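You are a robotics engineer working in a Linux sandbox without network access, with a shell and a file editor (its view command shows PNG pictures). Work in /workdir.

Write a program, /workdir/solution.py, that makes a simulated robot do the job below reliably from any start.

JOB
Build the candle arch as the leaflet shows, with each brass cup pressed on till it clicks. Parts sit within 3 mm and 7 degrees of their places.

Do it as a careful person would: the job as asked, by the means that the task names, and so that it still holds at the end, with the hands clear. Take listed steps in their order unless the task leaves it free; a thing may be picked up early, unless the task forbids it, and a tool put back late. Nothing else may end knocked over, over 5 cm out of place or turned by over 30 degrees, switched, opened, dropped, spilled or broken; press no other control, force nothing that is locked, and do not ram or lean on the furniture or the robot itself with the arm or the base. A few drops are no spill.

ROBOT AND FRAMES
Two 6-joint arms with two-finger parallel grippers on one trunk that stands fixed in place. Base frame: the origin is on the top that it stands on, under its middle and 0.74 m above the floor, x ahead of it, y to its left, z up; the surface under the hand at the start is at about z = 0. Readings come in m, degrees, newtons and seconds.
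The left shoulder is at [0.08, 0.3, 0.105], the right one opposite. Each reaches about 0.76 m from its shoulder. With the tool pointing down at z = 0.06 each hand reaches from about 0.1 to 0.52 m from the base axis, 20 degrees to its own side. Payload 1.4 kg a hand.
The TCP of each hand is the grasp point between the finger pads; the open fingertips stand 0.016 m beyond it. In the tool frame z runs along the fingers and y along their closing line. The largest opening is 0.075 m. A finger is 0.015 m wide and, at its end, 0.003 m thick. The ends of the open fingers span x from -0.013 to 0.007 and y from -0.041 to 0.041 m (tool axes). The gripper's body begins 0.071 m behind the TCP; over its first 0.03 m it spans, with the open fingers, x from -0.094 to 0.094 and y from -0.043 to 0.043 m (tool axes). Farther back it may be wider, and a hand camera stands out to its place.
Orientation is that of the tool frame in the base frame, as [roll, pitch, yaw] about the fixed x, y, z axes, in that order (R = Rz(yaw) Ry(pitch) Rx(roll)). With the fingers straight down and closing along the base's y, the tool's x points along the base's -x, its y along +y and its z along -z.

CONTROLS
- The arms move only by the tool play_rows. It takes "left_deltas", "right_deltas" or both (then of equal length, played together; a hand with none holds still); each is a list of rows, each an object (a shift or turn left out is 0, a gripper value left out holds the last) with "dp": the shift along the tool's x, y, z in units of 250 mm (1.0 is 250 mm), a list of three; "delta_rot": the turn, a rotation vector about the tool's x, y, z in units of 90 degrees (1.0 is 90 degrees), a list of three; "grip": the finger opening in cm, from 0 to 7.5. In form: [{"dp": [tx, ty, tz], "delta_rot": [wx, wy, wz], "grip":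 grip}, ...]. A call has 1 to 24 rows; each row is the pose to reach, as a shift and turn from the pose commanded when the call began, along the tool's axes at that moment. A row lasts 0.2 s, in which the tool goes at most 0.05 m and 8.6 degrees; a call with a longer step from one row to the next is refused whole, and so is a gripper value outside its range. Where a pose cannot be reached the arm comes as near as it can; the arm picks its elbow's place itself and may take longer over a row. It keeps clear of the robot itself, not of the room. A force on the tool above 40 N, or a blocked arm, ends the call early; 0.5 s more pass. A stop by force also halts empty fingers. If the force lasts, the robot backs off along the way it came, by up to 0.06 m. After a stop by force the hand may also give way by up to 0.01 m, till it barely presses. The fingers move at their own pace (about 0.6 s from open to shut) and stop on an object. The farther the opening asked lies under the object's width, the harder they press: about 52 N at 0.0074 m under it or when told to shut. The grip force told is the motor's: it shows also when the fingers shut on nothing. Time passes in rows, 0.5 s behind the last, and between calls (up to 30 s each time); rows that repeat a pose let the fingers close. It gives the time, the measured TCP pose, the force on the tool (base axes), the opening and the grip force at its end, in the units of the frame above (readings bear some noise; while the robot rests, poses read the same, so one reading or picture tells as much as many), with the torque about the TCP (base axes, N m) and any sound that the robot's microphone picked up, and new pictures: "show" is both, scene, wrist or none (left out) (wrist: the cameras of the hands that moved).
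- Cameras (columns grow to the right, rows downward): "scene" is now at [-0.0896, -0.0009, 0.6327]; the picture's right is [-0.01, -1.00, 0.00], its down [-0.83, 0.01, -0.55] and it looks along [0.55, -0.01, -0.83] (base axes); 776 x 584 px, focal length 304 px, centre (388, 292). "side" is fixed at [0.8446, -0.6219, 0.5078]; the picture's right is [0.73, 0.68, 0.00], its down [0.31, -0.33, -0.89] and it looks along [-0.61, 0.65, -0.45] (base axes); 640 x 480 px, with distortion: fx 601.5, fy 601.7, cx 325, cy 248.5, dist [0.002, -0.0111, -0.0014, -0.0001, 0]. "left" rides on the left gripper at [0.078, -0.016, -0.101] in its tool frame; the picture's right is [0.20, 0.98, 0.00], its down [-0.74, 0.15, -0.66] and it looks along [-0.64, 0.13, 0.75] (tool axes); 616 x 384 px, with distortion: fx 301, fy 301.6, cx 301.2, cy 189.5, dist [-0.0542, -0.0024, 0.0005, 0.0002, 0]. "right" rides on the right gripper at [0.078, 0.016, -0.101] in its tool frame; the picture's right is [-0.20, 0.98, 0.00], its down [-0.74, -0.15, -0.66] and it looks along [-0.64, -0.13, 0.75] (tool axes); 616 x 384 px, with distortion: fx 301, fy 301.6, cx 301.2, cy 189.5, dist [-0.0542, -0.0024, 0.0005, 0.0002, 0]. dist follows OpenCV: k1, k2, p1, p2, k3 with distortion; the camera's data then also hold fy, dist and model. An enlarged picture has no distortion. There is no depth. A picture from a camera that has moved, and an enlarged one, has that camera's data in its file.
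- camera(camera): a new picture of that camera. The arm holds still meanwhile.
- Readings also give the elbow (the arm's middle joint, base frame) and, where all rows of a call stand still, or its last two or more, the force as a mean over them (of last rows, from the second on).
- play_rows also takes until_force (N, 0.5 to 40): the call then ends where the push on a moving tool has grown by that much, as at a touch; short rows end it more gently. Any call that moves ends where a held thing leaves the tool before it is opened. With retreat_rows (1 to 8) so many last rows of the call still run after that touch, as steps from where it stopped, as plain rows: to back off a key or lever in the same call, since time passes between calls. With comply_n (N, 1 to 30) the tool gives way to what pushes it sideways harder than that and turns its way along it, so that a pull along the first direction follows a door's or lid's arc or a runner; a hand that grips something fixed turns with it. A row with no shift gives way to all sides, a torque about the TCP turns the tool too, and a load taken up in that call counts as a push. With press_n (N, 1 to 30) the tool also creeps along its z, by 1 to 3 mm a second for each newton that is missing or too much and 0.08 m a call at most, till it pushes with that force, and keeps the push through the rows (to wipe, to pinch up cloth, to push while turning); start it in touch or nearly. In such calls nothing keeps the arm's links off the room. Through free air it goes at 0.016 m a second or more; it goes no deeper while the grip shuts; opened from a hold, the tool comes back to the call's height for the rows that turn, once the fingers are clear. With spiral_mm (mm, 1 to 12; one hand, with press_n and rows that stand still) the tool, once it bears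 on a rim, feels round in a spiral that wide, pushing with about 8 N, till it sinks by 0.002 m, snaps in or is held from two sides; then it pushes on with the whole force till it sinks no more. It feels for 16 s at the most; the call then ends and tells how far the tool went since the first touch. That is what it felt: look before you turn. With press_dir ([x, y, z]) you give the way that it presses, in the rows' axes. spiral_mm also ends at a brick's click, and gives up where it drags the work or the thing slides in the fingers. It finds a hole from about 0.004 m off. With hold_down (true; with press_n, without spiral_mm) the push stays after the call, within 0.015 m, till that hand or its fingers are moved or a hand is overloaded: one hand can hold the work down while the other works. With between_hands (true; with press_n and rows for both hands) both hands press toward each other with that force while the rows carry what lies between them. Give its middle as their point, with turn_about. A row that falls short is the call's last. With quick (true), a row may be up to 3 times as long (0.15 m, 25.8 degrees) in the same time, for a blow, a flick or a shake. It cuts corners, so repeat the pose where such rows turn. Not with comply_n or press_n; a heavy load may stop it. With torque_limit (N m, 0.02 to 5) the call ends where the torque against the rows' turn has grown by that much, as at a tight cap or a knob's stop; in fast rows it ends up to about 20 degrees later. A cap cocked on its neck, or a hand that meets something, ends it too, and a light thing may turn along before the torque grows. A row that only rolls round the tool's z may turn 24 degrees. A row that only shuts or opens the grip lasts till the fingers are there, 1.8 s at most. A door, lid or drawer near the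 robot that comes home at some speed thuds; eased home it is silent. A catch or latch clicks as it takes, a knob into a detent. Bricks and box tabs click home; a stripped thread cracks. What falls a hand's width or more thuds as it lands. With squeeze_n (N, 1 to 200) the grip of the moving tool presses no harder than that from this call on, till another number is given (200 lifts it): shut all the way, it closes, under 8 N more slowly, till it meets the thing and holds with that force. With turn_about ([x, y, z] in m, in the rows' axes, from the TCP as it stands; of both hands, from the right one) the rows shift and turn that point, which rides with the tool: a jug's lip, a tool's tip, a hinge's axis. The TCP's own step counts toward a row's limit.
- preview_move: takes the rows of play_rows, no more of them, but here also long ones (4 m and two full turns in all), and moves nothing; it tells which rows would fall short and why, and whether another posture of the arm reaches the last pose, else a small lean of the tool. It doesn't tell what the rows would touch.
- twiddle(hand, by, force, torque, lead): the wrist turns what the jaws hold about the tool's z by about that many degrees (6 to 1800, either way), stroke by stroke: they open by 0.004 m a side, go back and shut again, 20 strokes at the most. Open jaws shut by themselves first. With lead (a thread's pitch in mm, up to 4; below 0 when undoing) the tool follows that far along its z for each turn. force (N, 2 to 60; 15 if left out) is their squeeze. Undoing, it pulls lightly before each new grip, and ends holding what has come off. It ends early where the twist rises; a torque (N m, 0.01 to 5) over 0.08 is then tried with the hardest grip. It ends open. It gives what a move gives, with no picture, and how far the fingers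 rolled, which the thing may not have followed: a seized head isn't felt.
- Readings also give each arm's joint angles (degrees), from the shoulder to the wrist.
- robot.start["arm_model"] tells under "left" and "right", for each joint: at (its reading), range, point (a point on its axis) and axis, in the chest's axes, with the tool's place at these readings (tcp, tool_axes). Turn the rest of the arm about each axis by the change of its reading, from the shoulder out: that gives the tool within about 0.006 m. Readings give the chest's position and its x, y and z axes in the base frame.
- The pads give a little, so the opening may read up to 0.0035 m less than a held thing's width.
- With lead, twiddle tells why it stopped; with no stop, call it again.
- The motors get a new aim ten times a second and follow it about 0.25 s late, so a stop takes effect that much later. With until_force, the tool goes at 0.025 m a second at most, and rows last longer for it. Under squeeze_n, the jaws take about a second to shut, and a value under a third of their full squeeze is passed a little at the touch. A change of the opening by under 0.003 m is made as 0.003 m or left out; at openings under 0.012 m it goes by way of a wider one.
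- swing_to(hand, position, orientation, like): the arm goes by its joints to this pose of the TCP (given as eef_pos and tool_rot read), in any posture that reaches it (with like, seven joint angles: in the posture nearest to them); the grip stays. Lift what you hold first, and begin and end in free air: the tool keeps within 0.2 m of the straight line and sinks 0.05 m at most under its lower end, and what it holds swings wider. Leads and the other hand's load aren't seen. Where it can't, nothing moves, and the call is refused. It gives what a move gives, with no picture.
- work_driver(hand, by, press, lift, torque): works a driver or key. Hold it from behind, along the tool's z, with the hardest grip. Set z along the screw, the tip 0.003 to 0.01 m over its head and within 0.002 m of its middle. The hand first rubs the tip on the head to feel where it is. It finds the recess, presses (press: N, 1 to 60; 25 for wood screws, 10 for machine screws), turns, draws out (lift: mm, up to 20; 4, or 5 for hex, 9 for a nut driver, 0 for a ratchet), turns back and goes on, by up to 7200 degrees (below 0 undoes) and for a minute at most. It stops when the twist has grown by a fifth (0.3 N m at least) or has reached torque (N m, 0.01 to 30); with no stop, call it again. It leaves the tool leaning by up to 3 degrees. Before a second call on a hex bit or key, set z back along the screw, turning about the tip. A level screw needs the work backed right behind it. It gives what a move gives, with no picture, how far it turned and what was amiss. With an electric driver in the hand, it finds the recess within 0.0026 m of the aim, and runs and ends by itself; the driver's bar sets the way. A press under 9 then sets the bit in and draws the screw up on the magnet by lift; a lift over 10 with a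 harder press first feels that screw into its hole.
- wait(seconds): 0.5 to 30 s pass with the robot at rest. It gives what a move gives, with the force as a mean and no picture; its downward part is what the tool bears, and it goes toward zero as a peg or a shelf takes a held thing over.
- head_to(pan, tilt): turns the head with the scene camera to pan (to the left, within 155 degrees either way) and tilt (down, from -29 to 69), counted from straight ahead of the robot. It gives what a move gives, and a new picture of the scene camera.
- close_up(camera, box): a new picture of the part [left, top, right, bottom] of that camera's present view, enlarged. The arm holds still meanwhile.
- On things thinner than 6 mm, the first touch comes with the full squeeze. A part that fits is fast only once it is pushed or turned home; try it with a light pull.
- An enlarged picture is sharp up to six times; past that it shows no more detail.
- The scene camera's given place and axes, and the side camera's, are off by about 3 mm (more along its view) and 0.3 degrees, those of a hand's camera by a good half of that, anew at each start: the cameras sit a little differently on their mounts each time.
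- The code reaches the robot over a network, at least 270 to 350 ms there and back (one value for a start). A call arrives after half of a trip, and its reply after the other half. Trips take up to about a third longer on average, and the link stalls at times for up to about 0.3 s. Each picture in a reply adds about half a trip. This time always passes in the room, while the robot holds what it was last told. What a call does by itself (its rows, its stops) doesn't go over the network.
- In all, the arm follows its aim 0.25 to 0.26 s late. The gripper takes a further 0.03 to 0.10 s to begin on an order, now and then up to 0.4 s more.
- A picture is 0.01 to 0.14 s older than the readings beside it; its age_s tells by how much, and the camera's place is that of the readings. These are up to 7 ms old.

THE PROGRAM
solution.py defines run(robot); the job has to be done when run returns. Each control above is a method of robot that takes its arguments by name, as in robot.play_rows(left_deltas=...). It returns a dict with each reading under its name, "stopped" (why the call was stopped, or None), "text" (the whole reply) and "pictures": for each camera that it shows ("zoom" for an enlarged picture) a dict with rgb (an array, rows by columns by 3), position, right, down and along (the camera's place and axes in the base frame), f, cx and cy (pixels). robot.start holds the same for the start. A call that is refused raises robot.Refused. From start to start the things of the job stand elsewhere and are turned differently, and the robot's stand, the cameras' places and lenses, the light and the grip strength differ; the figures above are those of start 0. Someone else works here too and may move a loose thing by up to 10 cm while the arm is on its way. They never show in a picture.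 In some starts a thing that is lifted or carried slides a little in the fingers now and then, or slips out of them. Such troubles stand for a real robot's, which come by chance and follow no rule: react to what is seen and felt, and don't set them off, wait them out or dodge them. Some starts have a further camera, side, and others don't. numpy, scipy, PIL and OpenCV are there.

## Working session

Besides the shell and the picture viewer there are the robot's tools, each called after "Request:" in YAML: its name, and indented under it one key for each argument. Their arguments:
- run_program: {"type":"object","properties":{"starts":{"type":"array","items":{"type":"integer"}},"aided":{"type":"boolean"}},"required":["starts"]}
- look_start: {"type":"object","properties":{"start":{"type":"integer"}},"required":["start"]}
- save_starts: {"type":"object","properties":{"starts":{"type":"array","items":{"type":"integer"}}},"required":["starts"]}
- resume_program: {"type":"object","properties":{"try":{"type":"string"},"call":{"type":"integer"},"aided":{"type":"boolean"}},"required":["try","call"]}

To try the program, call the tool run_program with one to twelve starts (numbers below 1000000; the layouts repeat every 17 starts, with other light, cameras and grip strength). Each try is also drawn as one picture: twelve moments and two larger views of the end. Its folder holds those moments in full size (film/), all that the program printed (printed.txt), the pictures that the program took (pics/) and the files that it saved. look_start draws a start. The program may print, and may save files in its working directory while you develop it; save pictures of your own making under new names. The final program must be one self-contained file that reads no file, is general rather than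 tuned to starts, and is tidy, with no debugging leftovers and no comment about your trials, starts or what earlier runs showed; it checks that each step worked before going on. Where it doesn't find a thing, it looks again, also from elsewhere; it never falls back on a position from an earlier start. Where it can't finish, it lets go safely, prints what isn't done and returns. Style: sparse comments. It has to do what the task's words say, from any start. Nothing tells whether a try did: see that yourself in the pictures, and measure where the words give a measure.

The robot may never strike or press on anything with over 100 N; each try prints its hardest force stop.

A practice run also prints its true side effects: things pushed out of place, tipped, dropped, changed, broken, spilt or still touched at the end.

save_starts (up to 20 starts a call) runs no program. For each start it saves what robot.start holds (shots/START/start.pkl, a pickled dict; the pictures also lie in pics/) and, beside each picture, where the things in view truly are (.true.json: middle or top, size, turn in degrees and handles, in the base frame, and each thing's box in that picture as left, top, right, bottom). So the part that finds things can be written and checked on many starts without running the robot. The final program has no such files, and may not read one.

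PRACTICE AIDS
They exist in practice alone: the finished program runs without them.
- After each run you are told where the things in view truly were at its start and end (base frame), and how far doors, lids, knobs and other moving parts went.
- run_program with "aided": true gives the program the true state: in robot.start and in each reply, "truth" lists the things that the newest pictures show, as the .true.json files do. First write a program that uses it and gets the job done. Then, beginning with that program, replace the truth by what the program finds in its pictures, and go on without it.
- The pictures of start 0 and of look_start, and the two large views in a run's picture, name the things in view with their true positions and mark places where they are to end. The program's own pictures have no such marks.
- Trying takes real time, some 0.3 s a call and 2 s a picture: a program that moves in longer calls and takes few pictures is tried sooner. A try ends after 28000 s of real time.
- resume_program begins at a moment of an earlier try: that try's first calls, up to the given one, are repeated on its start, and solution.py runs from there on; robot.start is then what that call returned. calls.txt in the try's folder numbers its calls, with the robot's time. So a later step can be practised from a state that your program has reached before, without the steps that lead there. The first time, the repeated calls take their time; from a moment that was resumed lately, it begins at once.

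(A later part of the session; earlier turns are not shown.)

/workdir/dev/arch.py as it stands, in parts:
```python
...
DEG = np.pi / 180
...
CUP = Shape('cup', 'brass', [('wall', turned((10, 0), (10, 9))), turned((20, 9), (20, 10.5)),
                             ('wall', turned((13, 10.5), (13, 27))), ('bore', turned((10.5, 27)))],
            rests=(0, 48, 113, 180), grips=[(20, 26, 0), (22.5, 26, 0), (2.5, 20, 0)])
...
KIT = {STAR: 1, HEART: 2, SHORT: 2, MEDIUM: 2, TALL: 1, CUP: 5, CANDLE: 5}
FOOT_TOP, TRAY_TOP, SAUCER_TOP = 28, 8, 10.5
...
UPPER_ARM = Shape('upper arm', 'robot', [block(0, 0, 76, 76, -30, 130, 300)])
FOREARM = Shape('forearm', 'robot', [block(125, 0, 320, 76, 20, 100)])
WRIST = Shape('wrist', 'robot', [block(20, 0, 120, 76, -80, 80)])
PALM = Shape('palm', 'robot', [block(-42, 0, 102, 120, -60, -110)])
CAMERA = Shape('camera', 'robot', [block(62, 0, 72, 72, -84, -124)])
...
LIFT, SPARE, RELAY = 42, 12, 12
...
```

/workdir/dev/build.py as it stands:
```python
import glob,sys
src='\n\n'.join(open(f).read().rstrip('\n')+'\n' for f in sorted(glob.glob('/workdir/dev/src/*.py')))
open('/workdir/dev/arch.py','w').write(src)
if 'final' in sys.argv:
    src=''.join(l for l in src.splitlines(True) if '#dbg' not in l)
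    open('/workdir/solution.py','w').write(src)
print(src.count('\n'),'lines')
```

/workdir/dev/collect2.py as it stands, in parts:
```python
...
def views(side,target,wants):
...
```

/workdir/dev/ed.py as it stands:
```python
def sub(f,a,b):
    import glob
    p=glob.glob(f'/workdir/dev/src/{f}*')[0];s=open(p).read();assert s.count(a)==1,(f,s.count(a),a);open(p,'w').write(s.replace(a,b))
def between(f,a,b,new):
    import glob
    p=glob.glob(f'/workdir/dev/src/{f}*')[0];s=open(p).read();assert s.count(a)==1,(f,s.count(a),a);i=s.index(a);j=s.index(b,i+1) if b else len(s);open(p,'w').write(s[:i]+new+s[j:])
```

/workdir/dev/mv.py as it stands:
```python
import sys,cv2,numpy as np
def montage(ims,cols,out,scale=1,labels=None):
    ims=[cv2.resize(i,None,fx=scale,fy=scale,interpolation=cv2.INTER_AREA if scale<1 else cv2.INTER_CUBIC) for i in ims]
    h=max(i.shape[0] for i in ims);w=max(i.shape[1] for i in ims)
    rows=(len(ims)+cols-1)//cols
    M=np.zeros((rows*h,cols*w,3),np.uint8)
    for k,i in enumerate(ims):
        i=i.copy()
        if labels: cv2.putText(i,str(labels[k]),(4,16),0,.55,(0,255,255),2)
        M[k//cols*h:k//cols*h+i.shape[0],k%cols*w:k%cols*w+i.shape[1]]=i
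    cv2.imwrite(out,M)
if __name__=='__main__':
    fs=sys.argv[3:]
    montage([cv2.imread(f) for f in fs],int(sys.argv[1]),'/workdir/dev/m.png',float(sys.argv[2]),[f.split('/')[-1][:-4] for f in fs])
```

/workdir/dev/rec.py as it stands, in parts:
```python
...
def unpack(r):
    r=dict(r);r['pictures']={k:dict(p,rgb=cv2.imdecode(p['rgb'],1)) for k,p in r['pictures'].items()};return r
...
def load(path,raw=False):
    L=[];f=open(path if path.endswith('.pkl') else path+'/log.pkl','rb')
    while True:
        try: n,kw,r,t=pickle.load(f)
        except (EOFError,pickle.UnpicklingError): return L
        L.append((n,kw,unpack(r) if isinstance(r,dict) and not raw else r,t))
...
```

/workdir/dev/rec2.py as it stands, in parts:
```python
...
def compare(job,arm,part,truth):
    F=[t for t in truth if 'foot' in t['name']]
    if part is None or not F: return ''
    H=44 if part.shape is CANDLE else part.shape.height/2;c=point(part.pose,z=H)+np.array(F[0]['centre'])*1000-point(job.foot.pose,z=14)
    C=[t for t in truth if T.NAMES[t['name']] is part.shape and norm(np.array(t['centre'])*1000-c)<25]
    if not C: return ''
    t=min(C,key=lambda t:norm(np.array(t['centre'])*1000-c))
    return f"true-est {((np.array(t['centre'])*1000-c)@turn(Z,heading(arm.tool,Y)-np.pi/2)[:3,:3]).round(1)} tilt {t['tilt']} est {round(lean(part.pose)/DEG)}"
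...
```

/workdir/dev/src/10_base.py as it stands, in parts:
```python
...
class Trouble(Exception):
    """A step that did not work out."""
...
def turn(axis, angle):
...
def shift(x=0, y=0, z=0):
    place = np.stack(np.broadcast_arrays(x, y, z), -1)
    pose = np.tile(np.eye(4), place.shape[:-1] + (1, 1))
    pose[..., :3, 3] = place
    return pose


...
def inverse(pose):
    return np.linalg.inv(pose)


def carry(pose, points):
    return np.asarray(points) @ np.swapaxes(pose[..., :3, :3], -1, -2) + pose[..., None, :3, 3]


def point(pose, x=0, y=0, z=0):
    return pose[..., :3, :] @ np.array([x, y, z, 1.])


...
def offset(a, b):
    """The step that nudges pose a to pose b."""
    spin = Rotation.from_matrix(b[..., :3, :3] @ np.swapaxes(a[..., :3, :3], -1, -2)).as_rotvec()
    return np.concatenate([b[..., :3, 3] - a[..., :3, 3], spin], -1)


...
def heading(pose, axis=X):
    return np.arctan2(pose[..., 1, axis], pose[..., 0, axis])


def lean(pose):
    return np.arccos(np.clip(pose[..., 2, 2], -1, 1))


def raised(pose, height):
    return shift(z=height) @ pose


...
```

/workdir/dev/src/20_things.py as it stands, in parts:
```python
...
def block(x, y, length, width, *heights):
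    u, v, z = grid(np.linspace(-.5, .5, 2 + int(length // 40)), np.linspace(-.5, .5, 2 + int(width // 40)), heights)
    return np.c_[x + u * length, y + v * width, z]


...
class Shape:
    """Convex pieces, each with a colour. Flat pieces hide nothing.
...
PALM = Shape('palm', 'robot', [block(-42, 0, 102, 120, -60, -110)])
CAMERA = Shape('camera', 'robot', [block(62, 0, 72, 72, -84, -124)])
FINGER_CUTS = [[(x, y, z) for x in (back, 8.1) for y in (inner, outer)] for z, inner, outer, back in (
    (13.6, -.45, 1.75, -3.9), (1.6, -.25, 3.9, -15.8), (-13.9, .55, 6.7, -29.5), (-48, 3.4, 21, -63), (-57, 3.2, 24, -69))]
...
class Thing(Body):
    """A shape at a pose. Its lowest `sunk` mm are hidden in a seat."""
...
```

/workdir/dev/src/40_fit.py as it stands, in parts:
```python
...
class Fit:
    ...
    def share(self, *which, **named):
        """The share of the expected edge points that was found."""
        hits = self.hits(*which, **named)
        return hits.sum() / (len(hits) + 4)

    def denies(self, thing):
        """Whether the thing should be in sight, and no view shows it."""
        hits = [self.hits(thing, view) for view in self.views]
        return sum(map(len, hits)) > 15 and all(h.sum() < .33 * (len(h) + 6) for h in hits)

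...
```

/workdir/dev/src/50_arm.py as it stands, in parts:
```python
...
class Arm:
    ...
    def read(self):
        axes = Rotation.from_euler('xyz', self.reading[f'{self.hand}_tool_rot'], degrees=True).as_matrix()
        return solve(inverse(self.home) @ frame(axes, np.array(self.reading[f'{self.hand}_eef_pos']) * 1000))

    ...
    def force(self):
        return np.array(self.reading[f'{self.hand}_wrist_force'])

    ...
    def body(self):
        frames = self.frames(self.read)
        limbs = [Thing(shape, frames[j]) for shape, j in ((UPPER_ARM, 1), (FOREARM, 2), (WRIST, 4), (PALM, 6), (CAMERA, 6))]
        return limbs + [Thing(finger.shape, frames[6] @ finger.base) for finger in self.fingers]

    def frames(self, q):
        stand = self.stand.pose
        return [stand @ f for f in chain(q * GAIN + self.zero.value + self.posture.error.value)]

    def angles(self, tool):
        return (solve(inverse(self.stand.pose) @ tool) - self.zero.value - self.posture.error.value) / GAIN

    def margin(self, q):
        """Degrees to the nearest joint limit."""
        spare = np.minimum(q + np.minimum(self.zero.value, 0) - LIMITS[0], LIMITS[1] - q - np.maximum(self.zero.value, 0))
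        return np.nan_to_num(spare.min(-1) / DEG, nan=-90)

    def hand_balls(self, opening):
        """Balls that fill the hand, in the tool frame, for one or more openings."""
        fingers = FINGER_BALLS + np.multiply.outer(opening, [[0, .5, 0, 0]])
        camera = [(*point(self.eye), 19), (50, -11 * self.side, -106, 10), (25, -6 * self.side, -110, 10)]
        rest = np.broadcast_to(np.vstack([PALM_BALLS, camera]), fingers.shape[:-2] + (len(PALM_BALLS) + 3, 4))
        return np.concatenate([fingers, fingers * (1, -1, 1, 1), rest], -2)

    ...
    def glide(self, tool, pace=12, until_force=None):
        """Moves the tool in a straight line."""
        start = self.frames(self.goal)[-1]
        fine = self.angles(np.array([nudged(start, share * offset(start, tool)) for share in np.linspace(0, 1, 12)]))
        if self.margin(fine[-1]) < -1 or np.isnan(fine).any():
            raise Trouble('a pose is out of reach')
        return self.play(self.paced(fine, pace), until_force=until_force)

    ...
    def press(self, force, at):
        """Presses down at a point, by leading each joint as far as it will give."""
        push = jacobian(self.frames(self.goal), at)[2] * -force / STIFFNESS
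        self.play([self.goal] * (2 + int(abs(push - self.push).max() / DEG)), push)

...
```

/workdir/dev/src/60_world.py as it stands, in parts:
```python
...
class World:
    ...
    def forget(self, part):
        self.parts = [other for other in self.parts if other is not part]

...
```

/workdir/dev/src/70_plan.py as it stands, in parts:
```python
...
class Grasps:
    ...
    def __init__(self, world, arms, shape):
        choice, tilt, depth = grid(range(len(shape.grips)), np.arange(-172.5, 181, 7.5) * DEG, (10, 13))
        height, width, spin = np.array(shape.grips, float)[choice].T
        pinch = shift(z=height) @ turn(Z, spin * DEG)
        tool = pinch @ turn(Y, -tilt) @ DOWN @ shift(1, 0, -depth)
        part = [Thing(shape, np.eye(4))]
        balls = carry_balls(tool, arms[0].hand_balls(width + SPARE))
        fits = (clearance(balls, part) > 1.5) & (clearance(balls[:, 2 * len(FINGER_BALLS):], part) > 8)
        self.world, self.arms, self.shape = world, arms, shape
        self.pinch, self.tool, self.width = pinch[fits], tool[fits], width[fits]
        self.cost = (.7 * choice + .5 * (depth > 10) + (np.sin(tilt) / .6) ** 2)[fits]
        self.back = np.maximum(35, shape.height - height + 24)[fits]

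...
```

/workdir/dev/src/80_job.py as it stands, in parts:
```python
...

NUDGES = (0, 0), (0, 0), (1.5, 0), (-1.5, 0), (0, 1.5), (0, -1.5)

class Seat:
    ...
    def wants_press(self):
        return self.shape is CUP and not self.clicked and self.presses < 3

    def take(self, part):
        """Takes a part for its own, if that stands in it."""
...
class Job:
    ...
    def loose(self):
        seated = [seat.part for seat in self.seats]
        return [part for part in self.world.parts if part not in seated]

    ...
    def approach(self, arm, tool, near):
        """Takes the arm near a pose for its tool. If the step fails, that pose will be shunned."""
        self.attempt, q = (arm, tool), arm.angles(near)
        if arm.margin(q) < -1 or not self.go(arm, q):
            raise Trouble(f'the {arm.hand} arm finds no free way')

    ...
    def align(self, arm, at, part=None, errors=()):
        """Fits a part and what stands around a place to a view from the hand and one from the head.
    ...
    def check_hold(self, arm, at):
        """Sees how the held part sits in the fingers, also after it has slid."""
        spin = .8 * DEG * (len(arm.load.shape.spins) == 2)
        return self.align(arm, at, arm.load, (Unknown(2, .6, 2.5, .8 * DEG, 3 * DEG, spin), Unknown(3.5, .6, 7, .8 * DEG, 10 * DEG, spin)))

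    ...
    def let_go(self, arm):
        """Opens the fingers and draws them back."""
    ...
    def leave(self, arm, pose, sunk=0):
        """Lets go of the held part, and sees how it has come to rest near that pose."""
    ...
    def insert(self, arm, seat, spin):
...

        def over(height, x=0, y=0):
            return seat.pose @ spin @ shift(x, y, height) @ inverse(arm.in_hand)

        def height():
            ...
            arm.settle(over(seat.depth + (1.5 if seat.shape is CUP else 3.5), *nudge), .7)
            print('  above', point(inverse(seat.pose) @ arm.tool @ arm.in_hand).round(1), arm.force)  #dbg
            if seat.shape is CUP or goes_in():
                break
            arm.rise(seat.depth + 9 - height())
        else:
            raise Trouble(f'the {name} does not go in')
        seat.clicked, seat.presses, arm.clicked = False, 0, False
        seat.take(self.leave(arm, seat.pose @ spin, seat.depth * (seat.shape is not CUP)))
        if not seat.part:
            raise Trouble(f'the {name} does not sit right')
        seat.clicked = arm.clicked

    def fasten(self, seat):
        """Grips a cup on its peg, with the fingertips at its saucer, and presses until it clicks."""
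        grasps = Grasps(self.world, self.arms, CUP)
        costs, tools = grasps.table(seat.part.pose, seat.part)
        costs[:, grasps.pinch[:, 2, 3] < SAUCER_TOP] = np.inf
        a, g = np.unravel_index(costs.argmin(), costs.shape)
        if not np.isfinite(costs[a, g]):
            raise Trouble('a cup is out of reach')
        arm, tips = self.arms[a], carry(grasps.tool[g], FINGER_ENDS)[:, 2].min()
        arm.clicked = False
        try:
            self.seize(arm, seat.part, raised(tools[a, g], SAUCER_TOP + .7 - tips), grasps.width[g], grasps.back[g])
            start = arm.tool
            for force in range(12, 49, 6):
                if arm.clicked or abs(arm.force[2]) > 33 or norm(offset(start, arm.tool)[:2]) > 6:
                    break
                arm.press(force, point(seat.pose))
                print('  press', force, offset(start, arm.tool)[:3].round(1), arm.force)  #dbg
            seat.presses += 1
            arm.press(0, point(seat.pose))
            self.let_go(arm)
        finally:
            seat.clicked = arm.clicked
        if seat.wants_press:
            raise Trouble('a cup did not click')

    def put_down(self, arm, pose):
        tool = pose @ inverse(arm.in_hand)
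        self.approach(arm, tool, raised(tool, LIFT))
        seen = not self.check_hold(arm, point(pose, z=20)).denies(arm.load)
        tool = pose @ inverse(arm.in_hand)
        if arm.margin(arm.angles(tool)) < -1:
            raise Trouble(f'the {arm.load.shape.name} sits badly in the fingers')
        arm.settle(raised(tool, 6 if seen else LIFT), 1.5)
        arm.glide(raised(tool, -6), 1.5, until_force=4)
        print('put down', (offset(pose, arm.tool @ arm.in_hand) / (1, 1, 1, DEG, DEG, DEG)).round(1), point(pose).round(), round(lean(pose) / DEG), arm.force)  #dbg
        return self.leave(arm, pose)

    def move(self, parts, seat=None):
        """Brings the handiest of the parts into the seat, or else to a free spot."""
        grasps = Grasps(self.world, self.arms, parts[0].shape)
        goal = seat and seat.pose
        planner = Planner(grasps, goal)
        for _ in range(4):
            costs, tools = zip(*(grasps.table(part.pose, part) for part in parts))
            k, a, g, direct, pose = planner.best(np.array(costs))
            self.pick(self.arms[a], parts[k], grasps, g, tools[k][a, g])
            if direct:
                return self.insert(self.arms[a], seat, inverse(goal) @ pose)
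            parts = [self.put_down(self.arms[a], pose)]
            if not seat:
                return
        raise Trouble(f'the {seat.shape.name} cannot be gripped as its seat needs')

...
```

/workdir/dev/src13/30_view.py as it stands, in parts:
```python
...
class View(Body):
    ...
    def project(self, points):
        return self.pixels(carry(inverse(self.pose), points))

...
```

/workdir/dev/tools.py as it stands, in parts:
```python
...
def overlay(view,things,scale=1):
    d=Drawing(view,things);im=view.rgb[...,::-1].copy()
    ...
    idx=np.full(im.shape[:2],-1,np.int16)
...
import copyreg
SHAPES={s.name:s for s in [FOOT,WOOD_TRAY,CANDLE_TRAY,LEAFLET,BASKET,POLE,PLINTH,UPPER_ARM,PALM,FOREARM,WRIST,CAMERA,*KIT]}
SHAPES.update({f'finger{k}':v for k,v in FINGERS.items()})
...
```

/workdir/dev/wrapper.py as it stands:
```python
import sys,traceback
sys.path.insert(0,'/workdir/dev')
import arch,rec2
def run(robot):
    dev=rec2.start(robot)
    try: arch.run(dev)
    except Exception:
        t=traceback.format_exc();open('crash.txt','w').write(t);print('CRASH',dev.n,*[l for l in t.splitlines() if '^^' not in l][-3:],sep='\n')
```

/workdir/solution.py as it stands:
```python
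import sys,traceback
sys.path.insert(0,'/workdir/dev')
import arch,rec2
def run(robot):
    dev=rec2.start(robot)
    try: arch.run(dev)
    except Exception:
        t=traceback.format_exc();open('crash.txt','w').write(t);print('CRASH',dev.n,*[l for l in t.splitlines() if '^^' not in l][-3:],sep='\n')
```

```bash
cd /workdir; export OMP_NUM_THREADS=1 OPENBLAS_NUM_THREADS=1; cd dev; ls ../runs/020_start132/st | head -20; cat > replay.py <<'E'
# state(run,n): the job as dumped before call n+1, with a robot that replays the logged replies from there on
from tools import *
import pickle,rec,rec2
LOGS={}
class Replay:
    class Refused(Exception): pass
    def __init__(s,L,n): s.L,s.n=L,n
    def __getattr__(s,name):
        if name=='snap' or name.startswith('__'): raise AttributeError
        def call(**kw):
            s.n+=1;n,k,r,t=s.L[s.n];assert n==name,(n,name,s.n);r=rec.unpack(r);s.truth=r.get('truth');return r
        return call
def state(run,n,tag='align'):
    run=f'/workdir/runs/{run}'
    if run not in LOGS: LOGS[run]=load(run,raw=True)
    job,*args=pickle.load(open(f'{run}/st/{n:04d}_{tag}.pkl','rb'))
    job.robot=Replay(LOGS[run],n)
    for a in job.arms: a.robot=job.robot
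    return job,args
def dumps(run,tag='align'):
    return sorted(int(f.split('/')[-1][:4]) for f in glob.glob(f'/workdir/runs/{run}/st/*_{tag}.pkl'))
E
python3 - <<'E'
from replay import *
ims=[]
for n in (83,136,467,538,272,300):
    job,args=state('020_start132',n);arm=args[0]
    fit=job.align(*args);v=fit.views[1];im=v.rgb[...,::-1].copy();im=(255*(im/255)**.6).astype(np.uint8)
    T=arm.tool
    for p in [point(arm.eye),(50,-11*arm.side,-106),(25,-6*arm.side,-110),(0,0,-115)]:
        u=v.project(carry(T,[p]))[0];cv2.circle(im,tuple(u.astype(int)),4,(0,0,255),-1)
    ims.append(cv2.resize(im,None,fx=.7,fy=.7))
cv2.imwrite('/tmp/a.jpg',np.vstack([np.hstack(ims[:3]),np.hstack(ims[3:])]))
E
```

```text
0001_survey.pkl
0049_align.pkl
0057_align.pkl
0060_align.pkl
0069_align.pkl
0076_align.pkl
0083_align.pkl
0090_align.pkl
0097_align.pkl
0111_align.pkl
0118_align.pkl
0120_review.pkl
0128_align.pkl
0136_align.pkl
0139_align.pkl
0151_align.pkl
0156_align.pkl
0164_align.pkl
0167_align.pkl
0176_align.pkl
  near 0.75 [ 0.1 -0.  -0.1  0.1 -0.   0. ] far 0.75 [ 0.1  0.  -0.1  0.1 -0.   0. ]
  near 0.85 [-0.1  0.2  1.2  0.2  0.5 -0.6] far 0.85 [-0.1  0.2  1.3  0.2  0.6 -0.6]
  near 0.58 [ 0.5 -0.2 -0.9 -0.2 -0.7  0. ] far 0.6 [ 0.5 -0.1 -1.  -0.2  0.4  0. ]
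  near 0.89 [ 0.7 -0.   0.1  0.1 -0.1  0. ] far 0.89 [ 0.7 -0.   0.1  0.1 -0.1  0. ]
  near 0.92 [ 0.4  0.1  0.1 -0.1 -0.1  0. ] far 0.92 [ 0.4  0.1  0.1 -0.1 -0.1  0. ]
```

View /tmp/a.jpg

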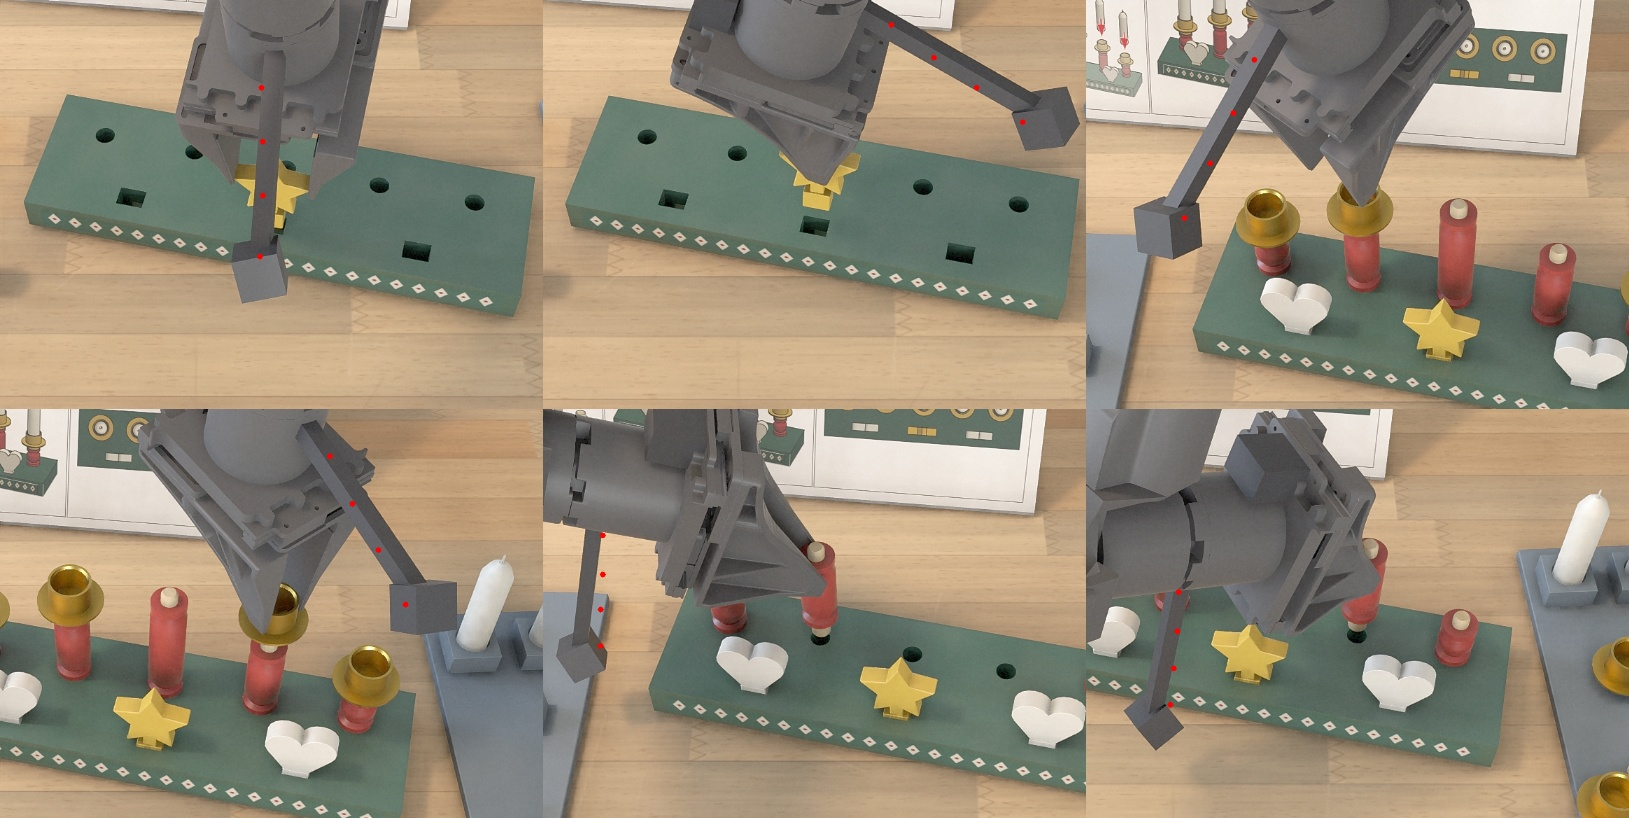

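```bash
cd /workdir; export OMP_NUM_THREADS=1 OPENBLAS_NUM_THREADS=1; cp -r dev/src dev/src20; cd dev
python3 - <<'E'
from ed import *
sub('20',"CAMERA = Shape('camera', 'robot', [block(62, 0, 72, 72, -84, -124)])\n",
"""CAMERAS = {side: Shape('camera', 'robot', [block(86, -17 * side, 34, 30, -127, -93), np.vstack([
    block(0, 0, 12, 12, -122, -110), block(80, -16 * side, 12, 12, -115, -103)])]) for side in (1, -1)}
""")
sub('50',"""        limbs = [Thing(shape, frames[j]) for shape, j in ((UPPER_ARM, 1), (FOREARM, 2), (WRIST, 4), (PALM, 6), (CAMERA, 6))]
        return limbs + [Thing(finger.shape, frames[6] @ finger.base) for finger in self.fingers]""",
"""        limbs = (UPPER_ARM, 1), (FOREARM, 2), (WRIST, 4), (PALM, 6), (CAMERAS[self.side], 6)
        return [Thing(shape, frames[j]) for shape, j in limbs] + [Thing(f.shape, frames[6] @ f.base) for f in self.fingers]""")
sub('50',"camera = [(*point(self.eye), 19), (50, -11 * self.side, -106, 10), (25, -6 * self.side, -110, 10)]",
"camera = [(x, -x / 5 * self.side, -110, radius) for x, radius in ((85, 21), (52, 10), (25, 10))]")
sub('70',"self.cost = (.7 * choice + .5 * (depth > 10)","self.cost = (.7 * choice + 5 * (spin > 0) + .5 * (depth > 10)")
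sub('80',"NUDGES = (0, 0), (0, 0), (1.5, 0), (-1.5, 0), (0, 1.5), (0, -1.5)","NUDGES = (0, 0), (0, 0), (2.5, 0), (-2.5, 0), (0, 2), (0, -2)")
sub('80',"""        def over(height, x=0, y=0):
            return seat.pose @ spin @ shift(x, y, height) @ inverse(arm.in_hand)
""","""        def over(height, ahead=0, aside=0):
            sight = turn(Z, heading(inverse(seat.pose) @ arm.tool @ arm.eye, Z))
            return seat.pose @ shift(*point(sight, ahead, aside, height)) @ spin @ inverse(arm.in_hand)
""")
sub('80',"""        seat.take(self.leave(arm, seat.pose @ spin, seat.depth * (seat.shape is not CUP)))
        if not seat.part:
""","""        part = self.leave(arm, seat.pose @ spin, seat.depth * (seat.shape is not CUP))
        seat.take(part)
        if not seat.part:
            self.world.forget(part)
""")
sub('80',"raised(tools[a, g], SAUCER_TOP + .7 - tips)","raised(tools[a, g], SAUCER_TOP + 3.2 - tips)")
sub('80',"with the fingertips at its saucer,","with the fingertips just over its saucer,")
sub('80',"""            for force in range(12, 49, 6):
                if arm.clicked or abs(arm.force[2]) > 33 or""","""            for force in range(12, 61, 6):
                if arm.clicked or abs(arm.force[2]) > 33 + 4 * seat.presses or""")
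sub('80',"""            seat.presses += 1
            arm.press(0, point(seat.pose))
            self.let_go(arm)
        finally:
            seat.clicked = arm.clicked
""","""            arm.press(0, point(seat.pose))
            self.let_go(arm)
        finally:
            seat.clicked, seat.presses = arm.clicked, seat.presses + 1
""")
sub('80',"self.presses < 3","self.presses < 4")
between('80',"    def put_down(self, arm, pose):","    def move(self",'''    def put_down(self, arm, pose):
        tool = pose @ inverse(arm.in_hand)
        height = next((height for height in (100, 70) if arm.margin(arm.angles(raised(tool, height))) > 1), LIFT)
        self.approach(arm, tool, raised(tool, height))
        seen = not self.check_hold(arm, point(raised(pose, height), z=20)).denies(arm.load)
        tool = pose @ inverse(arm.in_hand)
        if arm.margin(arm.angles(tool)) < -1:
            raise Trouble(f'the {arm.load.shape.name} sits badly in the fingers')
        if not arm.glide(raised(tool, 10 if seen else LIFT), 5, until_force=14):
            arm.glide(raised(tool, -6), 1.5, until_force=4)
        print('put down', (offset(pose, arm.tool @ arm.in_hand) / (1, 1, 1, DEG, DEG, DEG)).round(1), point(pose).round(), round(lean(pose) / DEG), arm.force)  #dbg
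        return self.leave(arm, pose)

''')
s=open('tools.py').read()
s=s.replace("WRIST,CAMERA,*KIT]}","WRIST,*KIT]}\nSHAPES.update({f'camera{k}':v for k,v in CAMERAS.items()});SHAPES['camera']=CAMERAS[1].__class__('camera','robot',[block(62,0,72,72,-84,-124)])")
open('tools.py','w').write(s)
E
python3 build.py; python3 - <<'E'
from replay import *
ims=[]
for n in (83,136,467,538,272,300):
    job,args=state('020_start132',n);arm=args[0]
    fit=job.align(*args);v=fit.views[1]
    print(n,[round(fit.share(args[2],v),2) for v in fit.views] if len(args)>2 else '',rec2.compare(job,arm,args[2] if len(args)>2 else None,job.robot.truth))
    ims.append(cv2.resize(overlay(v,fit.scene),None,fx=.7,fy=.7,interpolation=cv2.INTER_AREA))
cv2.imwrite('/tmp/a.jpg',np.vstack([np.hstack(ims[:3]),np.hstack(ims[3:])]))
E
```

```text
1679 lines
  near 0.68 [-1.4 -0.2  0.9  0.2 -1.1  0. ] far 0.74 [-2.2 -0.2  1.4  0.2 -2.4  0. ]
83 [np.float64(0.74), np.float64(0.66)] true-est [-1.9 -1.   1.7] tilt 2 est 2
  near 0.86 [-0.1  0.2  1.2  0.2  0.5 -0.6] far 0.86 [-0.1  0.2  1.3  0.2  0.6 -0.6]
136 [np.float64(0.77), np.float64(0.85)] true-est [-1.1  0.  -0.1] tilt 0 est 1
467  
  near 0.59 [ 0.4 -0.2 -0.8 -0.1 -0.5  0. ] far 0.6 [ 0.5 -0.1 -0.8 -0.1  0.7  0. ]
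538 [np.float64(0.55), np.float64(0.64)] 
  near 0.89 [ 0.7 -0.   0.1  0.1 -0.1  0. ] far 0.89 [ 0.7 -0.   0.1  0.1 -0.1  0. ]
272 [np.float64(0.88), np.float64(0.88)] true-est [-0.1 -0.   0. ] tilt 1 est 0
  near 0.92 [ 0.4  0.1  0.1 -0.1 -0.1  0. ] far 0.92 [ 0.4  0.1  0.1 -0.1 -0.1  0. ]
300 [np.float64(0.84), np.float64(0.92)] true-est [ 0.3 -0.1  0.7] tilt 0 est 0
```

View /tmp/a.jpg

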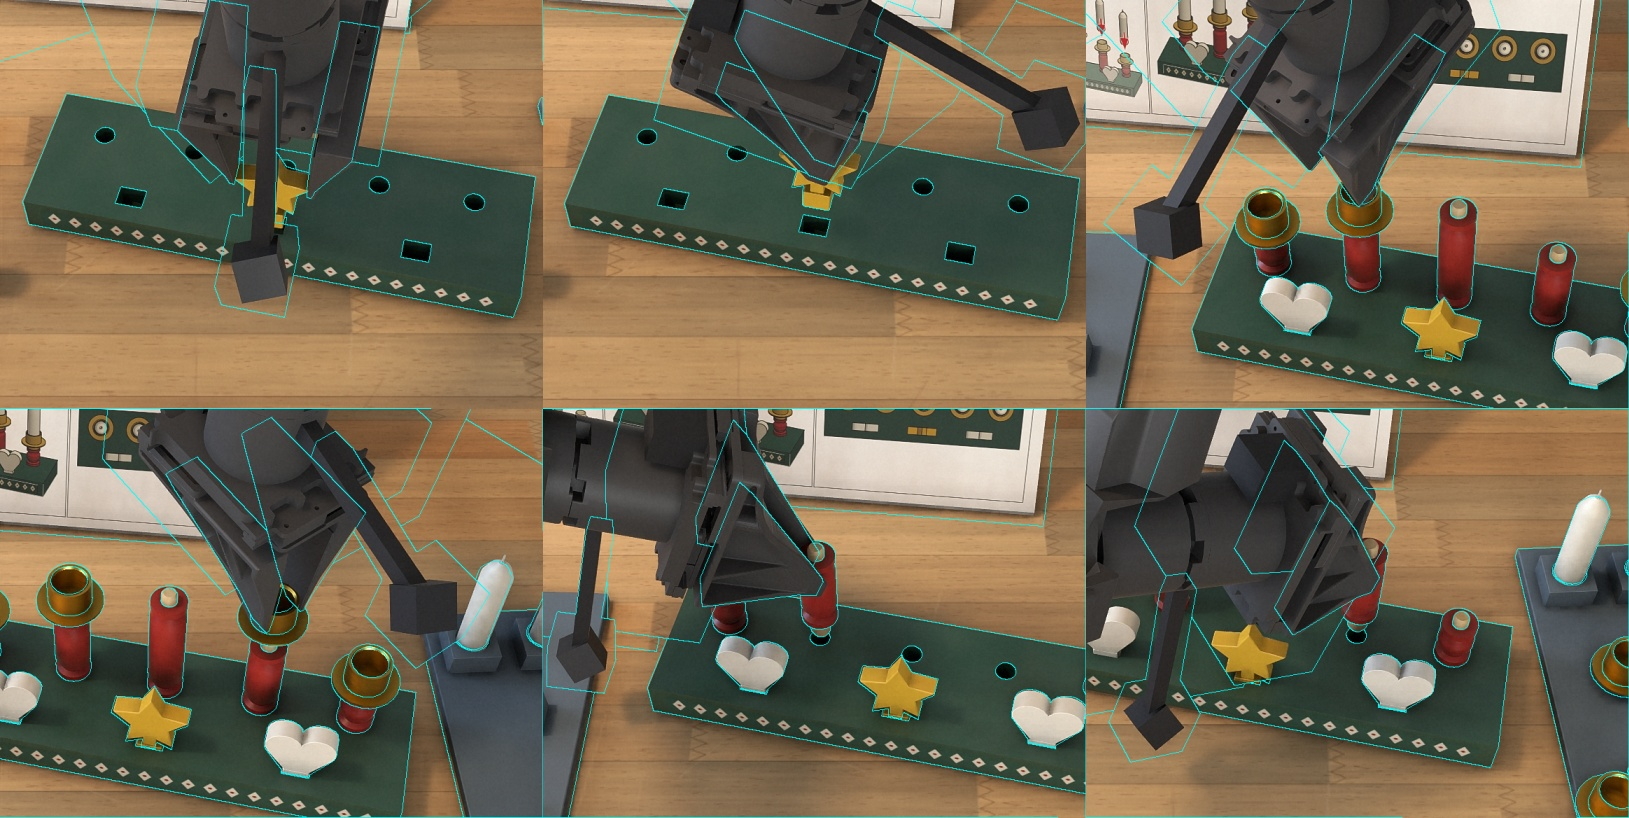

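```bash
cd /workdir; cp dev/wrapper.py solution.py
```

```text
(no output)
```

Request:
run_program:
  starts: [136,137,138,139,142,143,145,146,148,149,150,152]
  aided: true

```text
start 136: the simulator could not run this start; take another

start 137: the simulator could not run this start; take another

start 138: the program ran to its end; ended at 1152 s after 593 calls; force stops 0; side effects: none; picture: runs/021_start138/film.png
truly, at the start (base frame, m): candle arch foot middle [0.287, -0.16, 0.014], turned -38.0 degrees; short column middle [0.485, 0.252, 0.011], turned -91.0 degrees; medium column middle [0.384, 0.075, 0.047], turned 159.0 degrees; tall column middle [0.34, 0.145, 0.06], turned -90.0 degrees; medium column middle [0.418, 0.138, 0.047], turned 20.0 degrees; short column middle [0.34, 0.06, 0.035], turned -90.0 degrees; wooden heart middle [0.272, 0.225, 0.034], turned -90.0 degrees; wooden star middle [0.272, 0.145, 0.039], turned -90.0 degrees; wooden heart middle [0.272, 0.065, 0.034], turned -90.0 degrees; arch candle middle [0.41, -0.389, 0.052], turned -90.0 degrees; arch candle middle [0.41, -0.437, 0.052], turned -90.0 degrees; arch candle middle [0.41, -0.485, 0.052], turned -90.0 degrees; arch candle middle [0.41, -0.533, 0.052], turned -90.0 degrees; arch candle middle [0.41, -0.581, 0.052], turned -90.0 degrees; brass candle cup middle [0.268, -0.403, 0.022], turned -90.0 degrees; brass candle cup middle [0.11, -0.454, 0.014], turned 88.0 degrees
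truly, at the end (base frame, m): candle arch foot middle [0.287, -0.161, 0.014], turned -38.0 degrees; short column middle [0.393, -0.221, 0.039], turned -131.0 degrees; medium column middle [0.345, -0.183, 0.051], turned 134.0 degrees; tall column middle [0.298, -0.147, 0.064], turned -117.0 degrees; medium column middle [0.25, -0.11, 0.051], turned -23.0 degrees; short column middle [0.203, -0.074, 0.039], turned -91.0 degrees; wooden heart middle [0.342, -0.237, 0.04], turned 142.0 degrees; wooden star middle [0.271, -0.182, 0.045], turned 142.0 degrees; wooden heart middle [0.2, -0.127, 0.04], turned -38.0 degrees; arch candle middle [0.203, -0.073, 0.113], turned -17.0 degrees; arch candle middle [0.393, -0.221, 0.113], turned -56.0 degrees; arch candle middle [0.25, -0.11, 0.138], turned -27.0 degrees; arch candle middle [0.345, -0.184, 0.138], turned -47.0 degrees; arch candle middle [0.298, -0.147, 0.163], turned -18.0 degrees; brass candle cup middle [0.345, -0.183, 0.097], turned -34.0 degrees; brass candle cup middle [0.298, -0.147, 0.122], turned 92.0 degrees
c593 The candle arch is built.

start 139: the program ran to its end; ended at 1831 s after 584 calls; force stops 0; side effects: none; picture: runs/021_start139/film.png
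truly, at the start (base frame, m): candle arch foot middle [0.293, 0.02, 0.014], turned 178.0 degrees; short column middle [0.387, 0.346, 0.035], turned -168.0 degrees; medium column middle [0.423, 0.445, 0.047], turned -69.0 degrees; tall column middle [0.34, 0.345, 0.06], turned -90.0 degrees; medium column middle [0.246, 0.215, 0.039], turned -106.0 degrees; short column middle [0.313, 0.447, 0.035], turned 31.0 degrees; wooden heart middle [0.272, 0.425, 0.034], turned -90.0 degrees; wooden star middle [0.272, 0.345, 0.039], turned -90.0 degrees; wooden heart middle [0.272, 0.265, 0.034], turned -90.0 degrees; arch candle middle [0.41, -0.189, 0.052], turned -90.0 degrees; arch candle middle [0.41, -0.237, 0.052], turned -90.0 degrees; arch candle middle [0.41, -0.285, 0.052], turned -90.0 degrees; arch candle middle [0.41, -0.333, 0.052], turned -90.0 degrees; arch candle middle [0.41, -0.381, 0.052], turned -90.0 degrees; brass candle cup middle [0.236, -0.191, 0.022], turned -54.0 degrees; brass candle cup middle [0.214, -0.357, 0.014], turned 114.0 degrees
truly, at the end (base frame, m): candle arch foot middle [0.269, 0.019, 0.014], turned 179.0 degrees; short column middle [0.384, 0.346, 0.035], turned -168.0 degrees; medium column middle [0.42, 0.445, 0.047], turned -69.0 degrees; tall column middle [0.337, 0.345, 0.06], turned -90.0 degrees; medium column middle [0.246, 0.215, 0.039], turned -106.0 degrees; short column middle [0.311, 0.447, 0.035], turned 31.0 degrees; wooden heart middle [0.36, 0.044, 0.04], turned 179.0 degrees; wooden star middle [0.27, 0.046, 0.045], turned 179.0 degrees; wooden heart middle [0.151, -0.156, 0.015], turned -93.0 degrees; arch candle middle [0.42, -0.195, 0.052], turned -94.0 degrees; arch candle middle [0.418, -0.243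, 0.052], turned -93.0 degrees; arch candle middle [0.416, -0.291, 0.052], turned -93.0 degrees; arch candle middle [0.414, -0.338, 0.052], turned -95.0 degrees; arch candle middle [0.412, -0.386, 0.052], turned -93.0 degrees; brass candle cup middle [0.235, -0.19, 0.017], turned -65.0 degrees; brass candle cup middle [0.214, -0.357, 0.014], turned 114.0 degrees
c95 Trying again, since the heart does not sit right.
c141 Trying again, since the left hand does not get to its place.
c174 Trying again, since the fingers missed the heart.
c218 Trying again, since there is no way to bring a heart to its place.
c287 Trying again, since the heart left the fingers.
c344 Trying again, since there is no way to bring a heart to its place.
c407 Trying again, since there is no way to bring a heart to its place.
c472 Trying again, since there is no way to bring a heart to its place.
c515 Trying again, since there is no way to bring a heart to its place.
c523 Trying again, since there is no way to bring a heart to its place.
c528 Trying again, since there is no way to bring a heart to its place.
c535 Trying again, since there is no way to bring a heart to its place.
c545 Trying again, since there is no way to bring a heart to its place.
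c554 Trying again, since there is no way to bring a heart to its place.
c563 Trying again, since there is no way to bring a heart to its place.
c572 Trying again, since there is no way to bring a heart to its place.
c581 Trying again, since there is no way to bring a heart to its place.
c584 Not done: placing a heart, placing a short column, placing a short column, placing a medium column, placing a medium column, placing a tall column, placing a cup, placing a cup, placing a cup, placing a cup, placing a cup, placing a candle, placing a candle, placing a candle, placing a candle, placing a candle

start 142: the simulator could not run this start; take another

start 143: the program ran to its end; ended at 1084 s after 568 calls; force stops 0; side effects: none; picture: runs/021_start143/film.png
truly, at the start (base frame, m): candle arch foot middle [0.322, 0.143, 0.014], turned -90.0 degrees; short column middle [0.413, 0.509, 0.035], turned 19.0 degrees; medium column middle [0.343, 0.329, 0.047], turned 9.0 degrees; tall column middle [0.34, 0.445, 0.06], turned -90.0 degrees; medium column middle [0.287, 0.604, 0.011], turned -172.0 degrees; short column middle [0.408, 0.449, 0.035], turned -95.0 degrees; wooden heart middle [0.272, 0.525, 0.034], turned -90.0 degrees; wooden star middle [0.272, 0.445, 0.039], turned -90.0 degrees; wooden heart middle [0.272, 0.365, 0.034], turned -90.0 degrees; arch candle middle [0.41, -0.089, 0.052], turned -90.0 degrees; arch candle middle [0.41, -0.137, 0.052], turned -90.0 degrees; arch candle middle [0.41, -0.185, 0.052], turned -90.0 degrees; arch candle middle [0.41, -0.233, 0.052], turned -90.0 degrees; arch candle middle [0.41, -0.281, 0.052], turned -90.0 degrees; brass candle cup middle [0.291, -0.082, 0.022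], turned -166.0 degrees; brass candle cup middle [0.268, -0.185, 0.022], turned -90.0 degrees
truly, at the end (base frame, m): candle arch foot middle [0.322, 0.142, 0.014], turned -90.0 degrees; short column middle [0.339, 0.022, 0.039], turned -59.0 degrees; medium column middle [0.34, 0.202, 0.051], turned -10.0 degrees; tall column middle [0.34, 0.143, 0.064], turned -140.0 degrees; medium column middle [0.339, 0.082, 0.051], turned 94.0 degrees; short column middle [0.34, 0.263, 0.039], turned -126.0 degrees; wooden heart middle [0.296, 0.232, 0.04], turned 90.0 degrees; wooden star middle [0.295, 0.143, 0.045], turned 90.0 degrees; wooden heart middle [0.295, 0.052, 0.04], turned 89.0 degrees; arch candle middle [0.34, 0.263, 0.113], turned -50.0 degrees; arch candle middle [0.34, 0.202, 0.138], turned -59.0 degrees; arch candle middle [0.34, 0.083, 0.138], turned -59.0 degrees; arch candle middle [0.339, 0.022, 0.113], turned -50.0 degrees; arch candle middle [0.34, 0.142, 0.163], turned -30.0 degrees; brass candle cup middle [0.34, 0.263, 0.072], turned -113.0 degrees; brass candle cup middle [0.339, 0.022, 0.072], turned -70.0 degrees
c568 The candle arch is built.

start 145: the simulator could not run this start; take another

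start 146: the simulator could not run this start; take another

start 148: the simulator could not run this start; take another

start 149: the program ran to its end; ended at 2920 s after 1114 calls; force stops 0; side effects: none; picture: runs/021_start149/film.png
truly, at the start (base frame, m): candle arch foot middle [0.348, -0.025, 0.014], turned -103.0 degrees; short column middle [0.39, 0.302, 0.035], turned -128.0 degrees; medium column middle [0.49, 0.444, 0.011], turned -14.0 degrees; tall column middle [0.332, 0.3, 0.06], turned -92.0 degrees; medium column middle [0.32, 0.46, 0.011], turned 177.0 degrees; short column middle [0.296, 0.164, 0.027], turned 6.0 degrees; wooden heart middle [0.267, 0.382, 0.034], turned -92.0 degrees; wooden star middle [0.264, 0.302, 0.039], turned -92.0 degrees; wooden heart middle [0.26, 0.223, 0.034], turned -92.0 degrees; arch candle middle [0.405, -0.231, 0.052], turned -87.0 degrees; arch candle middle [0.408, -0.279, 0.052], turned -87.0 degrees; arch candle middle [0.41, -0.327, 0.052], turned -87.0 degrees; arch candle middle [0.412, -0.375, 0.052], turned -87.0 degrees; arch candle middle [0.415, -0.423, 0.052], turned -87.0 degrees; brass candle cup middle [0.236, -0.23, 0.022], turned 68.0 degrees; brass candle cup middle [0.156, -0.318, 0.014], turned -33.0 degrees
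truly, at the end (base frame, m): candle arch foot middle [0.246, -0.138, 0.021], turned 7.0 degrees; short column middle [0.488, -0.087, 0.011], turned -160.0 degrees; medium column middle [0.166, -0.051, 0.011], turned 26.0 degrees; tall column middle [0.324, -0.038, 0.011], turned 106.0 degrees; medium column middle [0.526, 0.014, 0.036], turned -160.0 degrees; short column middle [0.126, -0.135, 0.051], turned 110.0 degrees; wooden heart middle [0.181, -0.137, 0.006], turned 134.0 degrees; wooden star middle [0.499, 0.342, 0.006], turned -151.0 degrees; wooden heart middle [0.378, 0.216, 0.014], turned -168.0 degrees; arch candle middle [0.405, -0.231, 0.052], turned -87.0 degrees; arch candle middle [0.408, -0.279, 0.052], turned -87.0 degrees; arch candle middle [0.41, -0.327, 0.052], turned -87.0 degrees; arch candle middle [0.412, -0.375, 0.052], turned -87.0 degrees; arch candle middle [0.415, -0.423, 0.052], turned -87.0 degrees; brass candle cup middle [0.236, -0.23, 0.022], turned 68.0 degrees; brass candle cup middle [0.156, -0.318, 0.014], turned -33.0 degrees
c268 Trying again, since the medium column does not go in.
c413 Trying again, since the cup did not stay where it was put.
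c524 Trying again, since the foot is not where it was.
c612 Trying again, since the medium column left the fingers.
c691 Trying again, since the medium column did not stay where it was put.
c822 Trying again, since the star is not where it was.
c929 Trying again, since the star sits badly in the fingers.
c1018 Trying again, since the star is not where it was.
c1107 Trying again, since the star is not where it was.
c1110 Trying again, since the star left the fingers.
c1114 Not done: placing a star, placing a heart, placing a heart, placing a short column, placing a medium column, placing a medium column, placing a tall column, placing a cup, placing a cup, placing a cup, placing a cup, placing a candle, placing a candle, placing a candle, placing a candle, placing a candle

start 150: the program ran to its end; ended at 2709 s after 957 calls; force stops 1, the hardest at 40 N; side effects: none; picture: runs/021_start150/film.png
truly, at the start (base frame, m): candle arch foot middle [0.3, 0.129, 0.014], turned -9.0 degrees; short column middle [0.368, 0.299, 0.035], turned 155.0 degrees; medium column middle [0.484, 0.438, 0.011], turned 89.0 degrees; tall column middle [0.34, 0.345, 0.06], turned -90.0 degrees; medium column middle [0.309, 0.422, 0.047], turned 11.0 degrees; short column middle [0.374, 0.232, 0.035], turned -72.0 degrees; wooden heart middle [0.272, 0.425, 0.034], turned -90.0 degrees; wooden star middle [0.272, 0.345, 0.039], turned -90.0 degrees; wooden heart middle [0.272, 0.265, 0.034], turned -90.0 degrees; arch candle middle [0.41, -0.189, 0.052], turned -90.0 degrees; arch candle middle [0.41, -0.237, 0.052], turned -90.0 degrees; arch candle middle [0.41, -0.285, 0.052], turned -90.0 degrees; arch candle middle [0.41, -0.333, 0.052],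 turned -90.0 degrees; arch candle middle [0.41, -0.381, 0.052], turned -90.0 degrees; brass candle cup middle [0.242, -0.181, 0.022], turned 86.0 degrees; brass candle cup middle [0.236, -0.28, 0.022], turned -66.0 degrees
truly, at the end (base frame, m): candle arch foot middle [0.217, -0.103, 0.014], turned 37.0 degrees; short column middle [0.236, 0.204, 0.013], turned -177.0 degrees; medium column middle [0.456, 0.128, 0.011], turned 178.0 degrees; tall column middle [0.383, 0.196, 0.011], turned -125.0 degrees; medium column middle [0.176, -0.105, 0.051], turned -35.0 degrees; short column middle [0.31, -0.004, 0.039], turned 171.0 degrees; wooden heart middle [0.339, -0.121, 0.006], turned -33.0 degrees; wooden star middle [0.4, -0.031, 0.006], turned -84.0 degrees; wooden heart middle [0.377, 0.247, 0.014], turned 179.0 degrees; arch candle middle [0.404, -0.194, 0.052], turned -87.0 degrees; arch candle middle [0.407, -0.242, 0.052], turned -87.0 degrees; arch candle middle [0.409, -0.29, 0.052], turned -87.0 degrees; arch candle middle [0.412, -0.338, 0.052], turned -87.0 degrees; arch candle middle [0.415, -0.386, 0.052], turned -87.0 degrees; brass candle cup middle [0.467, 0.213, 0.017], turned -141.0 degrees; brass candle cup middle [0.236, -0.292, 0.022], turned -64.0 degrees
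c218 Trying again, since the medium column left the fingers.
c379 Trying again, since the fingers missed the cup.
c418 Trying again, since the cup did not stay where it was put.
c539 Trying again, since the fingers met something on the way to the star.
c612 Trying again, since the left hand does not get to its place.
c689 Trying again, since the short column left the fingers.
c772 Trying again, since the short column left the fingers.
c839 Trying again, since the short column left the fingers.
c911 Trying again, since the short column left the fingers.
c952 Trying again, since the short column left the fingers.
c957 Not done: placing a star, placing a heart, placing a heart, placing a short column, placing a short column, placing a medium column, placing a medium column, placing a tall column, placing a cup, placing a cup, placing a cup, placing a cup, placing a cup, placing a candle, placing a candle, placing a candle, placing a candle, placing a candle

start 152: the simulator could not run this start; take another
```

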